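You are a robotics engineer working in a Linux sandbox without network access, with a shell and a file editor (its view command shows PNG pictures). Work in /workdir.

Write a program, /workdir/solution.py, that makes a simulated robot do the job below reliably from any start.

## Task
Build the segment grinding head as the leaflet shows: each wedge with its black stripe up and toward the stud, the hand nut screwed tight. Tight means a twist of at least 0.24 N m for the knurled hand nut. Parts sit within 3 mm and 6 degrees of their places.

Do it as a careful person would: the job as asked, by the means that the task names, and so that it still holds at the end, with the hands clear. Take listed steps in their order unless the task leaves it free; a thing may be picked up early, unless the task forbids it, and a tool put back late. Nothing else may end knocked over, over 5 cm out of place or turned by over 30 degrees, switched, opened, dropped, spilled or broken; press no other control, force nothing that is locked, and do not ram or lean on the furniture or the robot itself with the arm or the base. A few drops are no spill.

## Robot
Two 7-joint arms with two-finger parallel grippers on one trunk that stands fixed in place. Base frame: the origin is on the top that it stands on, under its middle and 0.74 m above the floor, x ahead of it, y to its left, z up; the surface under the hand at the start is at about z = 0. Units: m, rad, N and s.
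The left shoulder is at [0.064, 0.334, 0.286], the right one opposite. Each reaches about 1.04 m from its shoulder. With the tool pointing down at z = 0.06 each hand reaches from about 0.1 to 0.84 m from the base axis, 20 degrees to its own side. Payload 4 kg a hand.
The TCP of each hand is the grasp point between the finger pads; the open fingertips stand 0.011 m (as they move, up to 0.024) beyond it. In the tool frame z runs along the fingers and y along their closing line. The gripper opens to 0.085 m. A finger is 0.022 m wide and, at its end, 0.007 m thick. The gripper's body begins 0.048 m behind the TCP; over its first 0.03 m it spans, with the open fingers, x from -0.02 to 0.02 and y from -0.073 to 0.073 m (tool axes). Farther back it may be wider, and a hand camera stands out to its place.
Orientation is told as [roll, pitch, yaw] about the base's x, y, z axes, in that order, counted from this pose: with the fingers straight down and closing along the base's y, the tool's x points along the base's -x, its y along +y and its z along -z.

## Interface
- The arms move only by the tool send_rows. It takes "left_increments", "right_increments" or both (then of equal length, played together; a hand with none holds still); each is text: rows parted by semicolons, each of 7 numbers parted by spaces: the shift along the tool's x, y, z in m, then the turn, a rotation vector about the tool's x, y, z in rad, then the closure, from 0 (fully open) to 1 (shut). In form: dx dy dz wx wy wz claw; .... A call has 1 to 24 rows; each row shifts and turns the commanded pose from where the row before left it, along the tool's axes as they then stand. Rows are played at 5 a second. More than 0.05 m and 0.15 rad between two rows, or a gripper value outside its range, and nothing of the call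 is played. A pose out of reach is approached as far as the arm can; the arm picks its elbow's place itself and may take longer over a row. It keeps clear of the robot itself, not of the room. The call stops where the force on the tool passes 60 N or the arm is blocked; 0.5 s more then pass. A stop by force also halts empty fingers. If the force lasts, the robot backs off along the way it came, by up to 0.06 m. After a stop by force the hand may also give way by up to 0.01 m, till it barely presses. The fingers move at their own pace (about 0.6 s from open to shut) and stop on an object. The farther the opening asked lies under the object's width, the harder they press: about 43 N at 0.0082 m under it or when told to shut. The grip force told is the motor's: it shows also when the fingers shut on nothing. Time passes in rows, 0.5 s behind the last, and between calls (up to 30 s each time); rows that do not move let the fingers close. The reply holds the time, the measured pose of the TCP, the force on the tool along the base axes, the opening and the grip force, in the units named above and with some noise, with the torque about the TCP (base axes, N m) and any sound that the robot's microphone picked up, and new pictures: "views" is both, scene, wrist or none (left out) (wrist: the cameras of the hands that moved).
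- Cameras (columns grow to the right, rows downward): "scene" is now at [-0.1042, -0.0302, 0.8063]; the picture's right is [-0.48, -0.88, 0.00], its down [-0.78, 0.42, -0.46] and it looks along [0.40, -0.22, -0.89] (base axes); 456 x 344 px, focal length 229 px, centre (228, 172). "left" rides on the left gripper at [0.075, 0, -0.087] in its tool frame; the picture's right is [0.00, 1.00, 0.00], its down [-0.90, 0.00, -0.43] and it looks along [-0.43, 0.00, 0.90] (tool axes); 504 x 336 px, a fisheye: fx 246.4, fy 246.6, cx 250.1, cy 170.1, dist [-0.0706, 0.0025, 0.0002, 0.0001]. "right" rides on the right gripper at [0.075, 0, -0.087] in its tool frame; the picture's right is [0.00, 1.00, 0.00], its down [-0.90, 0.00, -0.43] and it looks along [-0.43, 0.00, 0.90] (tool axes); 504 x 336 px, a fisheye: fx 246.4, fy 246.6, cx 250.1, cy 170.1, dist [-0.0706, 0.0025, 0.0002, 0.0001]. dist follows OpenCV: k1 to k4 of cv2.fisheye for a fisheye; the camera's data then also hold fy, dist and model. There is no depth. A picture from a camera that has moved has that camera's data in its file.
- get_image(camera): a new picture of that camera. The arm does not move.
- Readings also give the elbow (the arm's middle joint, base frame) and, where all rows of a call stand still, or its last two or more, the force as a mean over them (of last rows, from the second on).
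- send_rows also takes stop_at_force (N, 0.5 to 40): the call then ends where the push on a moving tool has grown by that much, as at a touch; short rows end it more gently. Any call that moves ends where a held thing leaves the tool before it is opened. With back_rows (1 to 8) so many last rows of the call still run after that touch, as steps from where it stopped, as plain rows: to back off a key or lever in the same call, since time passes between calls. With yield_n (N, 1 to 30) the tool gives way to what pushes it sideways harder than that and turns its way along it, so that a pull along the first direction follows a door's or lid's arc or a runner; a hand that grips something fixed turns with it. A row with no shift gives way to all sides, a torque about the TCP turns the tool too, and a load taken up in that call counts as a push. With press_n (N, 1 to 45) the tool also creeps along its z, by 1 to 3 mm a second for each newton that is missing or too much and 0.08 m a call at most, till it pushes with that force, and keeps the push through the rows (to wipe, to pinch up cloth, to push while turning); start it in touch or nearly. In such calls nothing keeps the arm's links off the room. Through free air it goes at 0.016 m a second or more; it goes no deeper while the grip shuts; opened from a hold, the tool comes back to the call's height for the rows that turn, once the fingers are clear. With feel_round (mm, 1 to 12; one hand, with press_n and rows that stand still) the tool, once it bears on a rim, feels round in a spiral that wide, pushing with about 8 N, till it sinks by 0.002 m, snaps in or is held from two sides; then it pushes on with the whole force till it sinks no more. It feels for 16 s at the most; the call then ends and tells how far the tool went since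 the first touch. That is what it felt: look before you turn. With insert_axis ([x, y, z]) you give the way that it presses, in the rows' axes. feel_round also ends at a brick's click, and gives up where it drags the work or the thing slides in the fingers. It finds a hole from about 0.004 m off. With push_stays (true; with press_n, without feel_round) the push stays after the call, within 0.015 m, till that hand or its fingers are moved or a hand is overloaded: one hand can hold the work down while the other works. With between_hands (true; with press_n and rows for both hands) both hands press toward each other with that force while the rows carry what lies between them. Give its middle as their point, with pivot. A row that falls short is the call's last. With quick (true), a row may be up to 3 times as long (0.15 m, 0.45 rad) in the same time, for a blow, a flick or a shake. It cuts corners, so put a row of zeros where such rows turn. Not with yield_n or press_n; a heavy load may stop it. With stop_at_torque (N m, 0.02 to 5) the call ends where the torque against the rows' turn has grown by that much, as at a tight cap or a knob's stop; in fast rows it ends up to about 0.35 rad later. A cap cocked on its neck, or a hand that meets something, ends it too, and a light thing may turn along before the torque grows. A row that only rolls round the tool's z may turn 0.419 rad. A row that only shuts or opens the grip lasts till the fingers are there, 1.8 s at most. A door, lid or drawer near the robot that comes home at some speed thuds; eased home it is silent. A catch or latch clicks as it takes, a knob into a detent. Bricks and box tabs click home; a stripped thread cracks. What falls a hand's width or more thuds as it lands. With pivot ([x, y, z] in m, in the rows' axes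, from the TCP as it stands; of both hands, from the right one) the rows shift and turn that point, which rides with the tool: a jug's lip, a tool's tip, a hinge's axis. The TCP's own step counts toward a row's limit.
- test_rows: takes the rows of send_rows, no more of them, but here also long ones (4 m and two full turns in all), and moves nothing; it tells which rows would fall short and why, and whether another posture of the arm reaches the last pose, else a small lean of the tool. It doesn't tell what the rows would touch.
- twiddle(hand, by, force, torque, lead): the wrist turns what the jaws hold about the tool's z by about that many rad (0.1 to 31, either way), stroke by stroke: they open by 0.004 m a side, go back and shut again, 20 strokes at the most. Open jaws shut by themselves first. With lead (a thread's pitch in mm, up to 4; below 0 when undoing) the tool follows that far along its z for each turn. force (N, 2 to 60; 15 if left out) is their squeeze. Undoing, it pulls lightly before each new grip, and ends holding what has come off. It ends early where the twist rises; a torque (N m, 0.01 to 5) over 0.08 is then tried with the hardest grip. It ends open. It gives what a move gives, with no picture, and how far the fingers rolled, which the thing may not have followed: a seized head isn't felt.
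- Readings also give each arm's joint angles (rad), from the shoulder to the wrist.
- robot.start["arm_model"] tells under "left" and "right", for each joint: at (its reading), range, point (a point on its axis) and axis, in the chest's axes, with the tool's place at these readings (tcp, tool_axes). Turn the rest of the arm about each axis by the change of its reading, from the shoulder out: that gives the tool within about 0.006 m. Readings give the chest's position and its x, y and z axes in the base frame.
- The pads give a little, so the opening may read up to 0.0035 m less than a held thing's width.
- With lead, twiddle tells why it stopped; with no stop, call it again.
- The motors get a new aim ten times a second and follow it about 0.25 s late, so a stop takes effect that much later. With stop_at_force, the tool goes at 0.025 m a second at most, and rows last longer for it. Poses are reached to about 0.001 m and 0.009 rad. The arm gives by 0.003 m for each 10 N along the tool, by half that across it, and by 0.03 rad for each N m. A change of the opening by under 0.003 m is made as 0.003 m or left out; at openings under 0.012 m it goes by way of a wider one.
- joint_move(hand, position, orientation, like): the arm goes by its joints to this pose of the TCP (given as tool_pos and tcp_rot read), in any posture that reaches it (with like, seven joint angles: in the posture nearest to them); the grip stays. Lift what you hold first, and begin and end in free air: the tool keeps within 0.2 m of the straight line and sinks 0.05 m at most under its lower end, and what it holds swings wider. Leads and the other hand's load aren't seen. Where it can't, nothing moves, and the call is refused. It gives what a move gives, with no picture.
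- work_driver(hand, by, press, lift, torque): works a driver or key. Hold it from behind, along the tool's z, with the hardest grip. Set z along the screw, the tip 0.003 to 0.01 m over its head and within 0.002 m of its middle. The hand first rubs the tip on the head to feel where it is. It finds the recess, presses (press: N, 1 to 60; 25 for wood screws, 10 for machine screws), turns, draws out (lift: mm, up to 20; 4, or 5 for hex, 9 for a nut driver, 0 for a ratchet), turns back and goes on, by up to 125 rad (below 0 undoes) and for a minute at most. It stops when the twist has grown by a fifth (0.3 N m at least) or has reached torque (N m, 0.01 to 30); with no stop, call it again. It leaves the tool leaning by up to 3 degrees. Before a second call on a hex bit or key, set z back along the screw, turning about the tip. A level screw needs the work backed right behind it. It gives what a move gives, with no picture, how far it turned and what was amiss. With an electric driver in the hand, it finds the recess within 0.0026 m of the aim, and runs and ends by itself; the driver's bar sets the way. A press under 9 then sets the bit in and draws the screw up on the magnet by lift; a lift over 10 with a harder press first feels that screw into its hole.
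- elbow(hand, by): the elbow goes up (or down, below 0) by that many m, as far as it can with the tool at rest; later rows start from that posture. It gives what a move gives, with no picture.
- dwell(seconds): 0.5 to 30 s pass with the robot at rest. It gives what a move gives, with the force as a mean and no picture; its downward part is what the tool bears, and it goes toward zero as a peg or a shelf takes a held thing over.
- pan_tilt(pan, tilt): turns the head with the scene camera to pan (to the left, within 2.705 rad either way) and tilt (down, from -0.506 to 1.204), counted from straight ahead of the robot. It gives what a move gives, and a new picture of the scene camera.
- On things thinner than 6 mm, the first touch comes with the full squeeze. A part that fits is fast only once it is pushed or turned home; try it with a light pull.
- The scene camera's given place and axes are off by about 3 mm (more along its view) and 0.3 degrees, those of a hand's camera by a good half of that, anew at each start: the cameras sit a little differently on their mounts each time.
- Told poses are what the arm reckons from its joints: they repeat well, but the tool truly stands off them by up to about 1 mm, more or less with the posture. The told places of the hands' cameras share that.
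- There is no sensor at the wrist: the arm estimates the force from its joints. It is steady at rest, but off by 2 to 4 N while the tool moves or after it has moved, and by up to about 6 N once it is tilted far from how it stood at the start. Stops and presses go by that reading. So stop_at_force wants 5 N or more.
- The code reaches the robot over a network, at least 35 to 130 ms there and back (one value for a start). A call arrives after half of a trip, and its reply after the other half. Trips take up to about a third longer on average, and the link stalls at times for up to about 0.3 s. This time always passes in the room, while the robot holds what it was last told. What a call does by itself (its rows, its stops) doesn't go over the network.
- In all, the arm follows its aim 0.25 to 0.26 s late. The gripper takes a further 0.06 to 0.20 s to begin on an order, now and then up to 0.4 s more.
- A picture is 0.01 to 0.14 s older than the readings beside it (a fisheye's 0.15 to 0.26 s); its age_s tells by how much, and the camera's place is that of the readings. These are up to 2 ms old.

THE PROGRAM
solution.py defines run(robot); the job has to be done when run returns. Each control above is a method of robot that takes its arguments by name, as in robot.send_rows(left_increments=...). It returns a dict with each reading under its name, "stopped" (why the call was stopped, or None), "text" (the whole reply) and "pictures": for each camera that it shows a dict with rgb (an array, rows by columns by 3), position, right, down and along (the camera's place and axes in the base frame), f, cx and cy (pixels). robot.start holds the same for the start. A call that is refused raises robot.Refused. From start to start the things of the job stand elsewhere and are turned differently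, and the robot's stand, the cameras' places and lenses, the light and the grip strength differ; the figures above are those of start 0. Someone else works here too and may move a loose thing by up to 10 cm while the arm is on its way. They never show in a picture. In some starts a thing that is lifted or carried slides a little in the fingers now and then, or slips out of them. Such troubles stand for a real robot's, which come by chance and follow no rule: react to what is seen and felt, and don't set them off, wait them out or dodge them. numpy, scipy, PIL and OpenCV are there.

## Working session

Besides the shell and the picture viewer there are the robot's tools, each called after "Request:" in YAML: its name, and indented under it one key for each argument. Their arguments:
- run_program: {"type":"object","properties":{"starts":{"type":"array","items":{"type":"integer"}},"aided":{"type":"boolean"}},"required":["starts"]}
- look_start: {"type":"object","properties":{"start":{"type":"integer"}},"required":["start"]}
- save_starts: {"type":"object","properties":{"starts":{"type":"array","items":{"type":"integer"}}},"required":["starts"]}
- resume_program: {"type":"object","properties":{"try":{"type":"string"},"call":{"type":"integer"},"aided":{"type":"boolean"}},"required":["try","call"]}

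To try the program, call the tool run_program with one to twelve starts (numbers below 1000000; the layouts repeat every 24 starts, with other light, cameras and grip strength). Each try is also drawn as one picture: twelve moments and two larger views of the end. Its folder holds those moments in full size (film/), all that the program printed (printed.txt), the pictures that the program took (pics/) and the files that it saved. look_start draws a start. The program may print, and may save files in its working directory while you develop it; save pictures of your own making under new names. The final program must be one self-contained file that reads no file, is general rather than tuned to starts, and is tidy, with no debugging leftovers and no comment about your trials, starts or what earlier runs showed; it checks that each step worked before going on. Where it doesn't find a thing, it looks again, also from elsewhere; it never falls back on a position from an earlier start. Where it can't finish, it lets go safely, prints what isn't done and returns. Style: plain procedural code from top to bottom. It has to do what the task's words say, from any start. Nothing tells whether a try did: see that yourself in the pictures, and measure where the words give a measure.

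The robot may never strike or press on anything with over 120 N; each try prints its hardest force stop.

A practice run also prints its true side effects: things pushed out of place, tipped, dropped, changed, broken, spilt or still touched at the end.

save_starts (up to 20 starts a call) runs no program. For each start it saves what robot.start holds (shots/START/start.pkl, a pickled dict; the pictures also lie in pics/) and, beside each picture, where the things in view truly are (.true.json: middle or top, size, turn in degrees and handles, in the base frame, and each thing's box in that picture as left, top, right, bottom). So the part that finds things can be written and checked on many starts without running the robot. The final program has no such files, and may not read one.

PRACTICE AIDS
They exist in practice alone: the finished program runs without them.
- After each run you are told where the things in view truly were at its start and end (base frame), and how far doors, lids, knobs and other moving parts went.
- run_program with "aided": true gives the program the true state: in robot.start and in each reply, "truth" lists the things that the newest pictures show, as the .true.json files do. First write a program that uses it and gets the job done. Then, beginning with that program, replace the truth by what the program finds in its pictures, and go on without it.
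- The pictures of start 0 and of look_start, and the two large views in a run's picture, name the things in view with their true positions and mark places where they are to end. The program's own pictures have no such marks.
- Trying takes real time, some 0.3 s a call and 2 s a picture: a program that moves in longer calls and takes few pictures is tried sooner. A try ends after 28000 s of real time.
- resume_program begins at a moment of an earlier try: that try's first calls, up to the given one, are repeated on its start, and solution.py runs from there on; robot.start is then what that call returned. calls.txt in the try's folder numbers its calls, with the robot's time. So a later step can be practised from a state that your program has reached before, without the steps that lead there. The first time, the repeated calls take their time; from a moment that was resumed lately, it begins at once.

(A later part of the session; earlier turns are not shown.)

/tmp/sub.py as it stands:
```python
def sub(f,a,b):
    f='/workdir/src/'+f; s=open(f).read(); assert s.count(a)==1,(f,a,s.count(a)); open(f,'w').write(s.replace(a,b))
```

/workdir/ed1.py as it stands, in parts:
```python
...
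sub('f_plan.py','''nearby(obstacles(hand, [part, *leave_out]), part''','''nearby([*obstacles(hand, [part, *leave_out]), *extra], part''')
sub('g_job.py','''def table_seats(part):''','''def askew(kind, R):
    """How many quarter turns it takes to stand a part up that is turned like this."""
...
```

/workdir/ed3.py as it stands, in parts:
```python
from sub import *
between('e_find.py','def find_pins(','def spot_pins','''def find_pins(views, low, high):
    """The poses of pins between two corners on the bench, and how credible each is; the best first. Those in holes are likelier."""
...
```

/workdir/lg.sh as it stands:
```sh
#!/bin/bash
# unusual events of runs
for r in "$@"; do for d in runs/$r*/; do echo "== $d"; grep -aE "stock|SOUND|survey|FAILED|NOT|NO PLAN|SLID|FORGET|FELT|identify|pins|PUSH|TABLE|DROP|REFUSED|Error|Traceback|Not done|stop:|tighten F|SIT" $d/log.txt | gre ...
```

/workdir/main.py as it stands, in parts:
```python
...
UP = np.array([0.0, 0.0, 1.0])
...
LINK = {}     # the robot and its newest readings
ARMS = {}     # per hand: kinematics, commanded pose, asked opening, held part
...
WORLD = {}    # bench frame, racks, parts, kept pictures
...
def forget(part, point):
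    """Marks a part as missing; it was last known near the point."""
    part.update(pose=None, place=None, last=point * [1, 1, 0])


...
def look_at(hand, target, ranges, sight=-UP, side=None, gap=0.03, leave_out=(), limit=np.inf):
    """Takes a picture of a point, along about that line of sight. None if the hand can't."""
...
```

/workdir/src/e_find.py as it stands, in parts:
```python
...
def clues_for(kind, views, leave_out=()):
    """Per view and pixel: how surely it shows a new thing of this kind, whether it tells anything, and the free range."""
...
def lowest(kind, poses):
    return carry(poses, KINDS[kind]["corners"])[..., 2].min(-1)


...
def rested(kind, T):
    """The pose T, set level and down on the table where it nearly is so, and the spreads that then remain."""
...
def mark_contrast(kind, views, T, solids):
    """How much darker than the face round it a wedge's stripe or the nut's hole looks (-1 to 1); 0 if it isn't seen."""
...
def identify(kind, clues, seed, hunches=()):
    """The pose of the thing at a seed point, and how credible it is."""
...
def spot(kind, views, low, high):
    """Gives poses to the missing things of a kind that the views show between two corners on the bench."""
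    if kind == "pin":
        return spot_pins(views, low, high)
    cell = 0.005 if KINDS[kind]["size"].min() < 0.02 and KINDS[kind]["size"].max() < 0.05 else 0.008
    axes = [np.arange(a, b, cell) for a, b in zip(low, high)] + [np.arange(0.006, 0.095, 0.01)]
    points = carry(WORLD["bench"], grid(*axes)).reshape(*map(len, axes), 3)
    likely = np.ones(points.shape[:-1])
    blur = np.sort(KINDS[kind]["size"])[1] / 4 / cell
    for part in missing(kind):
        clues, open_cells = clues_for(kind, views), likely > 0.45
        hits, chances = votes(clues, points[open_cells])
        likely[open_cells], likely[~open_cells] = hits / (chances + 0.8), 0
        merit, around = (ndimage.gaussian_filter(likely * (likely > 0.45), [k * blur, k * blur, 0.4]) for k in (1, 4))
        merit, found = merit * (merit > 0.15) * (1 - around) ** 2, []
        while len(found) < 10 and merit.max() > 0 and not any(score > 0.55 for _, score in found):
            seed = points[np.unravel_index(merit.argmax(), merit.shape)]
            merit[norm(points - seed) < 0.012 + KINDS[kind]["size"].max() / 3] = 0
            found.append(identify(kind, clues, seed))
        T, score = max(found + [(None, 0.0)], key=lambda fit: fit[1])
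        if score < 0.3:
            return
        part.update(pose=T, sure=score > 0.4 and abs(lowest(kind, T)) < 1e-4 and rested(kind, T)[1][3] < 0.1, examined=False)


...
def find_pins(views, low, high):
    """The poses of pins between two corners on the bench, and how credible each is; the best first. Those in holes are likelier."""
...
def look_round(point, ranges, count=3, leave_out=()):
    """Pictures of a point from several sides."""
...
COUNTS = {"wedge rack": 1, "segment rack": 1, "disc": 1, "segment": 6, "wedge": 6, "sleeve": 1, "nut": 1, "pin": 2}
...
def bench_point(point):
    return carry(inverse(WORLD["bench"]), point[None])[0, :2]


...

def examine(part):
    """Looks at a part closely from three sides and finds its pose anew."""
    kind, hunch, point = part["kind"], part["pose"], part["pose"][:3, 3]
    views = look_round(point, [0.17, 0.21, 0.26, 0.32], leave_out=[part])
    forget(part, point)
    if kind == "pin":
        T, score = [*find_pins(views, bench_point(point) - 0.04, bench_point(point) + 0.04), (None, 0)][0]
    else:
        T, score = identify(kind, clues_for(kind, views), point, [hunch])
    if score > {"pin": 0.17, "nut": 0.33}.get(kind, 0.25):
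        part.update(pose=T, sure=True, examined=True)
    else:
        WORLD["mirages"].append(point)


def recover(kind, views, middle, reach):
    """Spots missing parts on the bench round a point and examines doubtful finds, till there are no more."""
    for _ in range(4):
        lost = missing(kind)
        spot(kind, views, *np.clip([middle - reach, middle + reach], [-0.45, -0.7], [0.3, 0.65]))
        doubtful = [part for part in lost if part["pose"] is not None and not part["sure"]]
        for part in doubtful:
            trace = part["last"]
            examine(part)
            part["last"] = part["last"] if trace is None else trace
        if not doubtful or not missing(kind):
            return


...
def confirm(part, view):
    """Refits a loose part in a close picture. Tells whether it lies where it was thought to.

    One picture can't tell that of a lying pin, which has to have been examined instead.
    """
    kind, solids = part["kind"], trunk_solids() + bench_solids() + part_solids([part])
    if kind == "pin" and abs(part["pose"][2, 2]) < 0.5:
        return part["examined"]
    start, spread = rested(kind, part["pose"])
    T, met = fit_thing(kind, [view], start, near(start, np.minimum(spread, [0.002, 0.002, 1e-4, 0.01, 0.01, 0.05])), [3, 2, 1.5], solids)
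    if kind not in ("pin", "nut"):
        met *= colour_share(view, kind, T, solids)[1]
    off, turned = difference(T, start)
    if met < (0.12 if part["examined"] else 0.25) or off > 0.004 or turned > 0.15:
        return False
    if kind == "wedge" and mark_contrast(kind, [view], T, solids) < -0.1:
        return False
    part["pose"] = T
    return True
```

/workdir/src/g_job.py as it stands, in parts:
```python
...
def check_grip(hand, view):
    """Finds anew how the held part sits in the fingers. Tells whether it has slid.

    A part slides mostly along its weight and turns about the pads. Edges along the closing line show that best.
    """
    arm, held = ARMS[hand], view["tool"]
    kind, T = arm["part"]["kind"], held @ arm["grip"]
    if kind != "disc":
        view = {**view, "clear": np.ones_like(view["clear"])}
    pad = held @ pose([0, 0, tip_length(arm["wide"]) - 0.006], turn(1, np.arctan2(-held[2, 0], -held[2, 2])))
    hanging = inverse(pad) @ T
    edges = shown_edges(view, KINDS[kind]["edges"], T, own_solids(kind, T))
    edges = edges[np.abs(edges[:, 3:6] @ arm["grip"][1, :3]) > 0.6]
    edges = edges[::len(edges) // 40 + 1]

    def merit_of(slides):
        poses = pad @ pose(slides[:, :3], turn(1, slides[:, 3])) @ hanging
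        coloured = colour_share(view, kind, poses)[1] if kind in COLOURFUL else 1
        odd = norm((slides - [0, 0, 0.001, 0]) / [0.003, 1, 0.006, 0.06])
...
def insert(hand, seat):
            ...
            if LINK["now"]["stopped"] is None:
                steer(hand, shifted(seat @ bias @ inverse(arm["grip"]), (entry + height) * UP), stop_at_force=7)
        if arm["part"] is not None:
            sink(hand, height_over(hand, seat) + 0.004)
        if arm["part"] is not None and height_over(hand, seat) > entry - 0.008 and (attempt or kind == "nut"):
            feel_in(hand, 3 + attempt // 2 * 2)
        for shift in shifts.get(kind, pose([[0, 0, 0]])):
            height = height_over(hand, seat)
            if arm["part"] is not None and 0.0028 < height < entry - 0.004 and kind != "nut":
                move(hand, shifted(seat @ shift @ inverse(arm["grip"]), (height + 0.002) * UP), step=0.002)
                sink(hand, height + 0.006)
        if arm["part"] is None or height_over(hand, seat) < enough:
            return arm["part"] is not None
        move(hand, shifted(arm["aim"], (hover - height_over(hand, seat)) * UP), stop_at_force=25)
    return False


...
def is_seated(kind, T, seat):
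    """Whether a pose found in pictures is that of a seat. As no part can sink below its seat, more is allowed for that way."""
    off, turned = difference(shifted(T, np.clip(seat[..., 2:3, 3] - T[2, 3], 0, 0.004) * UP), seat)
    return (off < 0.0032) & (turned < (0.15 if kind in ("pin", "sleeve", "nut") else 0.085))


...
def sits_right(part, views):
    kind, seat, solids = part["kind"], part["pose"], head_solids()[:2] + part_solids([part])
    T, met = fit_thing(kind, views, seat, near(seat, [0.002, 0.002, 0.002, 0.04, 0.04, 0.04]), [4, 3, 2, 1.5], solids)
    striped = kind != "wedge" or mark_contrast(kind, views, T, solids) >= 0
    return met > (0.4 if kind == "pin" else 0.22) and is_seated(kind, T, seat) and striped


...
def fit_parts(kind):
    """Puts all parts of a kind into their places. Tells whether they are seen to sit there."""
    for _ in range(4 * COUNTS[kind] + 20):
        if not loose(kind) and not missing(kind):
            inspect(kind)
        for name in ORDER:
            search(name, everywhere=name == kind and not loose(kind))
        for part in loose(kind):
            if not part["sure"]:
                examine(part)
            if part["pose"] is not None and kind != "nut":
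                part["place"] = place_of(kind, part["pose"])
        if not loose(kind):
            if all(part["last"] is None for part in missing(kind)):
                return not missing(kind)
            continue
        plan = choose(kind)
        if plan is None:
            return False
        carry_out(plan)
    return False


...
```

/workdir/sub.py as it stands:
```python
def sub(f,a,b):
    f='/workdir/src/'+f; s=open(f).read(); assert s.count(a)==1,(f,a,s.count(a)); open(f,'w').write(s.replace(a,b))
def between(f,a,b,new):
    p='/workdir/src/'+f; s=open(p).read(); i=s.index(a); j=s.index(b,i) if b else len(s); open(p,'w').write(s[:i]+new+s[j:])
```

```bash
cd /workdir; cat > e_.py <<'E'
from sub import *
between('e_find.py','def examine(part):','def recover(kind','''def examine(part):
    """Looks at a part closely from three sides and finds its pose anew. A lying wedge is also looked at from its ends."""
    kind, hunch, point, ranges = part["kind"], part["pose"], part["pose"][:3, 3], [0.17, 0.21, 0.26, 0.32]
    views = look_round(point, ranges, leave_out=[part])
    forget(part, point)
    if kind == "pin":
        T, score = [*find_pins(views, bench_point(point) - 0.04, bench_point(point) + 0.04), (None, 0)][0]
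    else:
        T, score = identify(kind, clues_for(kind, views), point, [hunch])
    if kind == "wedge" and T is not None and abs(T[2, 2]) < 0.5:
        ends = [look_at(LINK["busy"], T[:3, 3], ranges, (way * T[:3, 2] - UP) / np.sqrt(2), limit=4.5) for way in (1, -1)]
        T, score = identify(kind, clues_for(kind, views + [view for view in ends if view is not None]), point, [T])
    if score > {"pin": 0.17, "nut": 0.33}.get(kind, 0.25):
        part.update(pose=T, sure=True, examined=True)
    else:
        WORLD["mirages"].append(point)


''')
sub('e_find.py','''        part.update(pose=T, sure=score > 0.4 and abs(lowest(kind, T)) < 1e-4 and rested(kind, T)[1][3] < 0.1, examined=False)''',
'''        plain = abs(lowest(kind, T)) < 1e-4 and rested(kind, T)[1][3] < 0.1 and (kind != "wedge" or T[2, 2] > 0.9)
        part.update(pose=T, sure=score > 0.4 and plain, examined=False)''')
sub('e_find.py','''    if kind == "wedge" and mark_contrast(kind, [view], T, solids) < -0.1:''','''    if kind == "wedge" and 0 != mark_contrast(kind, [view], T, solids) < (-0.1 if part["examined"] else 0.5):''')
sub('g_job.py','''    striped = kind != "wedge" or mark_contrast(kind, views, T, solids) >= 0
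    return met > (0.4 if kind == "pin" else 0.22) and is_seated(kind, T, seat) and striped''','''    if kind == "wedge" and 0 != mark_contrast(kind, views, T, solids) < 0.5:
        return False
    return met > (0.4 if kind == "pin" else 0.22) and is_seated(kind, T, seat)''')
sub('g_job.py','''    A part slides mostly along its weight and turns about the pads. Edges along the closing line show that best.
    """
    arm, held = ARMS[hand], view["tool"]
    kind, T = arm["part"]["kind"], held @ arm["grip"]
''','''    A part slides mostly along its weight and turns about the pads. Edges along the closing line show that best.
    A pin has none that can be relied on.
    """
    arm, held = ARMS[hand], view["tool"]
    kind, T = arm["part"]["kind"], held @ arm["grip"]
    if kind == "pin":
        return False
''')
sub('g_job.py','''            if arm["part"] is not None and 0.0028 < height < entry - 0.004 and kind != "nut":''','''            if arm["part"] is not None and (enough if kind in ("disc", "nut") else 0.0028) < height < entry - 0.004:''')
sub('g_job.py','for _ in range(4 * COUNTS[kind] + 20):','for _ in range(5 * COUNTS[kind] + 25):')
E
python e_.py; ./build.sh; cat sol_drop.py; N=14 W=140 ./lg.sh 030_start80 030_start77 030_start87 030_start98 029_start64 029_start69
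```

```text
import sys; sys.path.insert(0,"/workdir")
from tr import *
REC['loud']=True; REC['ck']=None
REC['drop']=dict(pin=2,sleeve=1,wedge=1,disc=1,segment=2,nut=2)
run=guarded(M.run)
== runs/030_start80/
[ 136.0] SLID [ 0.8 0. -2.2] -2.52 T [ 0.8 -2.7 -2.2] tilt 0 (mine 3)
[ 287.2] stop: send_rows
[ 288.7] FORGET wedge by note [ 122. -342. 163.]
[ 290.7] TAKE FAILED 0.03 0.0
[ 300.7] identify wedge 3 0.45 [ 97.6 -373.5 14.9] up [-0.62 -0.78 0. ] T [ 0.1 -0.4 0.1] tilt 90 (mine 90)
[ 300.7] identify wedge 3 0.44 [ 97.6 -373.5 14.9] up [-0.62 -0.78 0. ] T [ 0.1 -0.4 0.1] tilt 90 (mine 90)
[ 310.9] stop: send_rows
[ 312.2] FORGET wedge by note [-233. -292. 178.]
[ 314.3] TAKE FAILED 0.03 0.0
[ 325.4] identify wedge 3 0.50 [-271.6 -271.5 4.5] up [ 0.96 -0.24 -0.12] T [ 1.1 -0.8 3.5] tilt 90 (mine 83)
[ 325.4] identify wedge 3 0.53 [-270.6 -271.8 7.9] up [-0.97 0.23 -0. ] T [ 0.1 -0.5 0.1] tilt 90 (mine 90)
[ 325.4] identify wedge 3 0.52 [-270.5 -271.8 7.9] up [-0.97 0.24 -0. ] T [ 0.1 -0.5 0.1] tilt 90 (mine 90)
[ 325.4] identify wedge 3 0.51 [-271.5 -271.5 4.5] up [ 0.96 -0.24 -0.11] T [ 1. -0.9 3.5] tilt 90 (mine 84)
[ 325.4] plan wedge right TABLE cost 9.2 [-270.6 -271.8 7.9] up [-0.97 0.23 -0. ] w 30 tilt 30
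== runs/030_start77/
[ 107.4] stock {'segment': (0, 1), 'sleeve': (0, 1)} ['left', 'right']
[ 214.5] identify sleeve 3 0.60 [ 141.7 -145.9 22.5] up [ 0. -0. 1.] T [-0.5 1. 2.5] tilt 0 (mine 0)
[ 235.6] SLID [ 1.4 0. -3.2] -0.46 T [ 0.7 0.3 -1. ] tilt 0 (mine 1)
[ 473.8] identify segment 3 0.45 [ 67.9 200.5 46.9]  T [ 0.1 -0.4 2.1] tilt 0 (mine 0)
[ 491.6] SLID [-0.3 0. 5.9] -1.38 T [-0.5 0.1 -0.5] tilt 1 (mine 2)
[ 521.5] SLID [-0. 0. 3.4] -0.69 T [-0.7 0.6 -0.2] tilt 0 (mine 1)
[ 629.4] FELT [-0.6 -1.93 22.14] None
[ 632.5] SLID [-2.6 -0. 2.2] -3.9 T [-0.4 -0. -0.1] tilt 3 (mine 4)
[ 644.0] FELT [-3.25 0.07 -1.42]
[ 658.3] stop: send_rows
[ 661.8] FORGET segment by note [ 71. 277. 281.]
[ 662.6] DELIVER FAILED lost
[ 677.1] identify segment 3 0.56 [ 44.1 337.2 42.5]  T [-0.6 -1. 0.5] tilt 0 (mine 0)
[ 715.0] plan nut right TABLE cost 8.1 [-229.3 -98.7 10. ]  w 36 tilt 15
== runs/030_start87/
[ 114.2] stock {'wedge': (0, 2)} ['left', 'right']
[ 184.6] SLID [ 0. 0. -2.2] 0.46 T [-0.2 -0.5 -2.3] tilt 0 (mine 1)
[ 253.9] identify wedge 3 0.46 [ 41.4 126.1 20.8] up [-0.01 0.01 1. ] T [ 0.5 -0.6 -0.8] tilt 0 (mine 1)
[ 276.9] identify wedge 3 0.45 [-117.8 117.7 20. ]  T [ 0.7 -1. -0. ] tilt 0 (mine 0)
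[ 315.5] CLOSE IN FAILED
[ 329.8] identify wedge 3 0.48 [-117.2 117. 20. ]  T [ 0.1 -0.3 -0. ] tilt 0 (mine 0)
[ 475.4] plan wedge left TABLE cost 11.8 [-206. 118.1 20. ]  w 14 tilt 30
[ 641.5] SLID [ 1.3 0. -2.7] 0.69 T [ 0.3 0.9 -2.2] tilt 1 (mine 1)
[ 656.5] FELT [-1.43 -0.34 2.32]
[ 776.2] SLID [-1.5 -0. -2.2] -0.46 T [-0.3 0.3 -2.8] tilt 0 (mine 1)
[ 811.6] CLOSE IN FAILED
[ 829.1] identify nut 3 0.46 [ 85. -299.1 10. ]  T [-0. -0.1 0. ] tilt 0 (mine 0)
== runs/030_start98/
[ 109.9] stock {'disc': (0, 1), 'segment': (0, 1)} ['left', 'right']
[ 188.5] SLID [-0.1 -0. -2.4] 0.92 T [ 0. 0.4 -2.3] tilt 0 (mine 1)
[ 238.9] SLID [-0.5 0. -2.4] -0.23 T [-0.1 0.3 0.6] tilt 0 (mine 0)
[ 346.4] stop: send_rows
[ 347.7] FORGET wedge by note [-114. -306. 181.]
[ 349.8] TAKE FAILED 0.03 0.0
[ 362.0] identify wedge 3 0.48 [ -80.6 -356.5 7.6] up [ 0.5 -0.86 0.07] T [1. 0.9 0.4] tilt 90 (mine 86)
[ 362.0] identify wedge 3 0.47 [ -80.6 -356.5 7.5] up [ 0.5 -0.86 0.07] T [1. 0.9 0.5] tilt 90 (mine 86)
[ 362.0] identify wedge 3 0.48 [ -80.6 -356.5 7.6] up [ 0.51 -0.86 0.06] T [1. 0.8 0.4] tilt 90 (mine 86)
[ 362.0] identify wedge 3 0.57 [ -80.6 -357.3 6.9] up [-0.51 0.86 -0.05] T [1. 1.7 1.1] tilt 90 (mine 87)
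[ 398.6] identify wedge 3 0.45 [ -79.1 -357.7 5. ] up [-0.51 0.85 -0.15] T [-0.4 2.1 3. ] tilt 90 (mine 82)
[ 453.0] plan wedge right TABLE cost 10.8 [ -79.1 -357.7 5. ] up [-0.51 0.85 -0.15] w 30 tilt 23
[ 473.7] SLID [-2.7 0. 0.4] -0.23 T [ 2.8 -0.7 3.1] tilt 171 (mine 0)
[ 501.7] NOT CONFIRMED 0.32 [0. 0. 0.] T [-0.5 -0.6 -0. ] tilt 180 (mine 0)
== runs/029_start64/
[ 64.5] stock {'segment rack': (0, 1), 'disc': (0, 1), 'wedge': (0, 1)} ['right']
[ 109.3] SLID [-0.1 0. -0.4] -2.06 T [ 0.5 -1.1 -0.8] tilt 0 (mine 2)
[ 204.0] identify wedge 3 0.43 [-146.3 32.9 20. ]  T [ 1. -0.4 0. ] tilt 0 (mine 0)
[ 287.6] plan wedge right TABLE cost 9.7 [ -6.5 -115.4 20. ] up [ 0. -0. 1.] w 14 tilt 3
[ 333.5] plan wedge right TABLE cost 13.2 [111. 74.5 5.5] up [0.95 0.28 0.12] w 30 tilt 7
[ 352.6] SLID [-1.8 0. 1.3] -2.52 T [0. 0.6 2. ] tilt 87 (mine 86)
[ 370.4] NOT CONFIRMED 0.33 [0. 0. 0.] T [0.8 1. 2.5] tilt 90 (mine 83)
[ 370.4] CLOSE IN FAILED
[ 391.6] identify wedge 3 0.46 [-219.4 -198.2 7.8] up [0.7 0.71 0. ] T [ 0.2 -0.4 0.2] tilt 90 (mine 90)
[ 391.6] plan wedge right TABLE cost 9.1 [-219.4 -198.2 7.8] up [0.7 0.71 0. ] w 30 tilt 30
[ 444.6] plan segment right TABLE cost 6.8 [-143. -19.6 42.5]  w 50 tilt 15
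[ 503.7] SLID [ 2.1 -0. 3.4] 0.23 T [ 0.9 0.1 -0.1] tilt 0 (mine 0)
[ 549.9] identify disc 3 0.60 [ 54. 316. 12.9]  T [ 0.4 -0.4 0.1] tilt 0 (mine 0)
[ 731.6] SLID [-1.1 -0. 7.6] -0.69 T [0.6 0.2 1.5] tilt 0 (mine 0)
== runs/029_start69/
[ 108.4] stock {'segment rack': (0, 1), 'disc': (0, 1)} ['left', 'right']
[ 153.0] SLID [ 1. -0. -4.1] -0.46 T [-0.9 -3.2 -3.7] tilt 0 (mine 1)
[ 285.5] SLID [ 0.2 -0. 3.8] -1.15 T [ 0.2 -0.4 -0.4] tilt 1 (mine 1)
[ 372.5] plan wedge right TABLE cost 9.7 [-108.3 -26.3 20. ] up [ 0. -0. 1.] w 14 tilt 3
[ 417.7] plan wedge right TABLE cost 11.6 [-121.8 108.7 20. ]  w 14 tilt 30
[ 514.1] identify disc 3 0.60 [-45.1 406.7 13.1]  T [ 0.1 -0.2 -0.1] tilt 0 (mine 0)
[ 675.2] SLID [-1.7 0. -2.6] -0.46 T [-0.4 0. -3.2] tilt 0 (mine 0)
[ 697.0] stop: send_rows
[ 698.6] FORGET segment by note [-71. -49. 295.]
[ 701.5] DELIVER FAILED lost
[ 712.4] identify segment 2 0.72 [-143.9 19.2 9. ] up [-0.37 0.93 0. ] T [-0.6 -1.5 0. ] tilt 90 (mine 90)
[ 712.4] plan segment right PUSH cost 7.1 [-143.9 19.2 9. ] up [-0.37 0.93 0. ] w 0 tilt 14
[ 786.5] identify segment 3 0.55 [-188.3 -6.1 9. ] up [ 0.29 -0.96 0. ] T [ 0.8 -0.2 0. ] tilt 90 (mine 90)
[ 786.5] plan segment right TABLE cost 9.8 [-188.3 -6.1 9. ] up [ 0.29 -0.96 0. ] w 50 tilt 30
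```

```bash
cd /workdir; ls; cat build.sh; wc -l src/*.py main.py; cat sol_dev.py
```

```text
__pycache__
build.sh
ck
col.py
dev.py
dims.py
e1.py
e2.py
e3.py
e4.py
e5.py
e6.py
e7.py
e8.py
e9.py
e_.py
ed1.py
ed2.py
ed3.py
endv.py
exp_drop.py
fithead.py
geo.py
jf.py
kv.py
layouts.txt
lg.sh
lg2.sh
lib.py
main.py
off.py
pics
pinfind.py
runs
shots
sol_dev.py
sol_drop.py
sol_pin.py
solution.py
src
st.py
start0
sub.py
t1.py
t10.py
t11.py
t12.py
t13.py
t14.py
t15.py
t16.py
t17.py
t18.py
t19.py
t2.py
t20.py
t21.py
t22.py
t23.py
t24.py
t25.py
t26.py
t27.py
t28.py
t29.py
t3.py
t30.py
t31.py
t32.py
t33.py
t34.py
t35.py
t36.py
t37.py
t38.py
t39.py
t4.py
t40.py
t41.py
t42.py
t43.py
t44.py
t45.py
t46.py
t47.py
t5.py
t6.py
t7.py
t8.py
t9.py
tr.py
view
vw.py
#!/bin/bash
cd /workdir; cat src/[a-z]_*.py > main.py
   284 src/a_base.py
   304 src/b_move.py
   168 src/c_see.py
   309 src/d_shape.py
   421 src/e_find.py
   131 src/f_plan.py
   579 src/g_job.py
  2196 main.py
  4392 total
import sys; sys.path.insert(0,"/workdir")
from tr import *
REC['loud']=True; REC['ck']=None
run=guarded(M.run)
```

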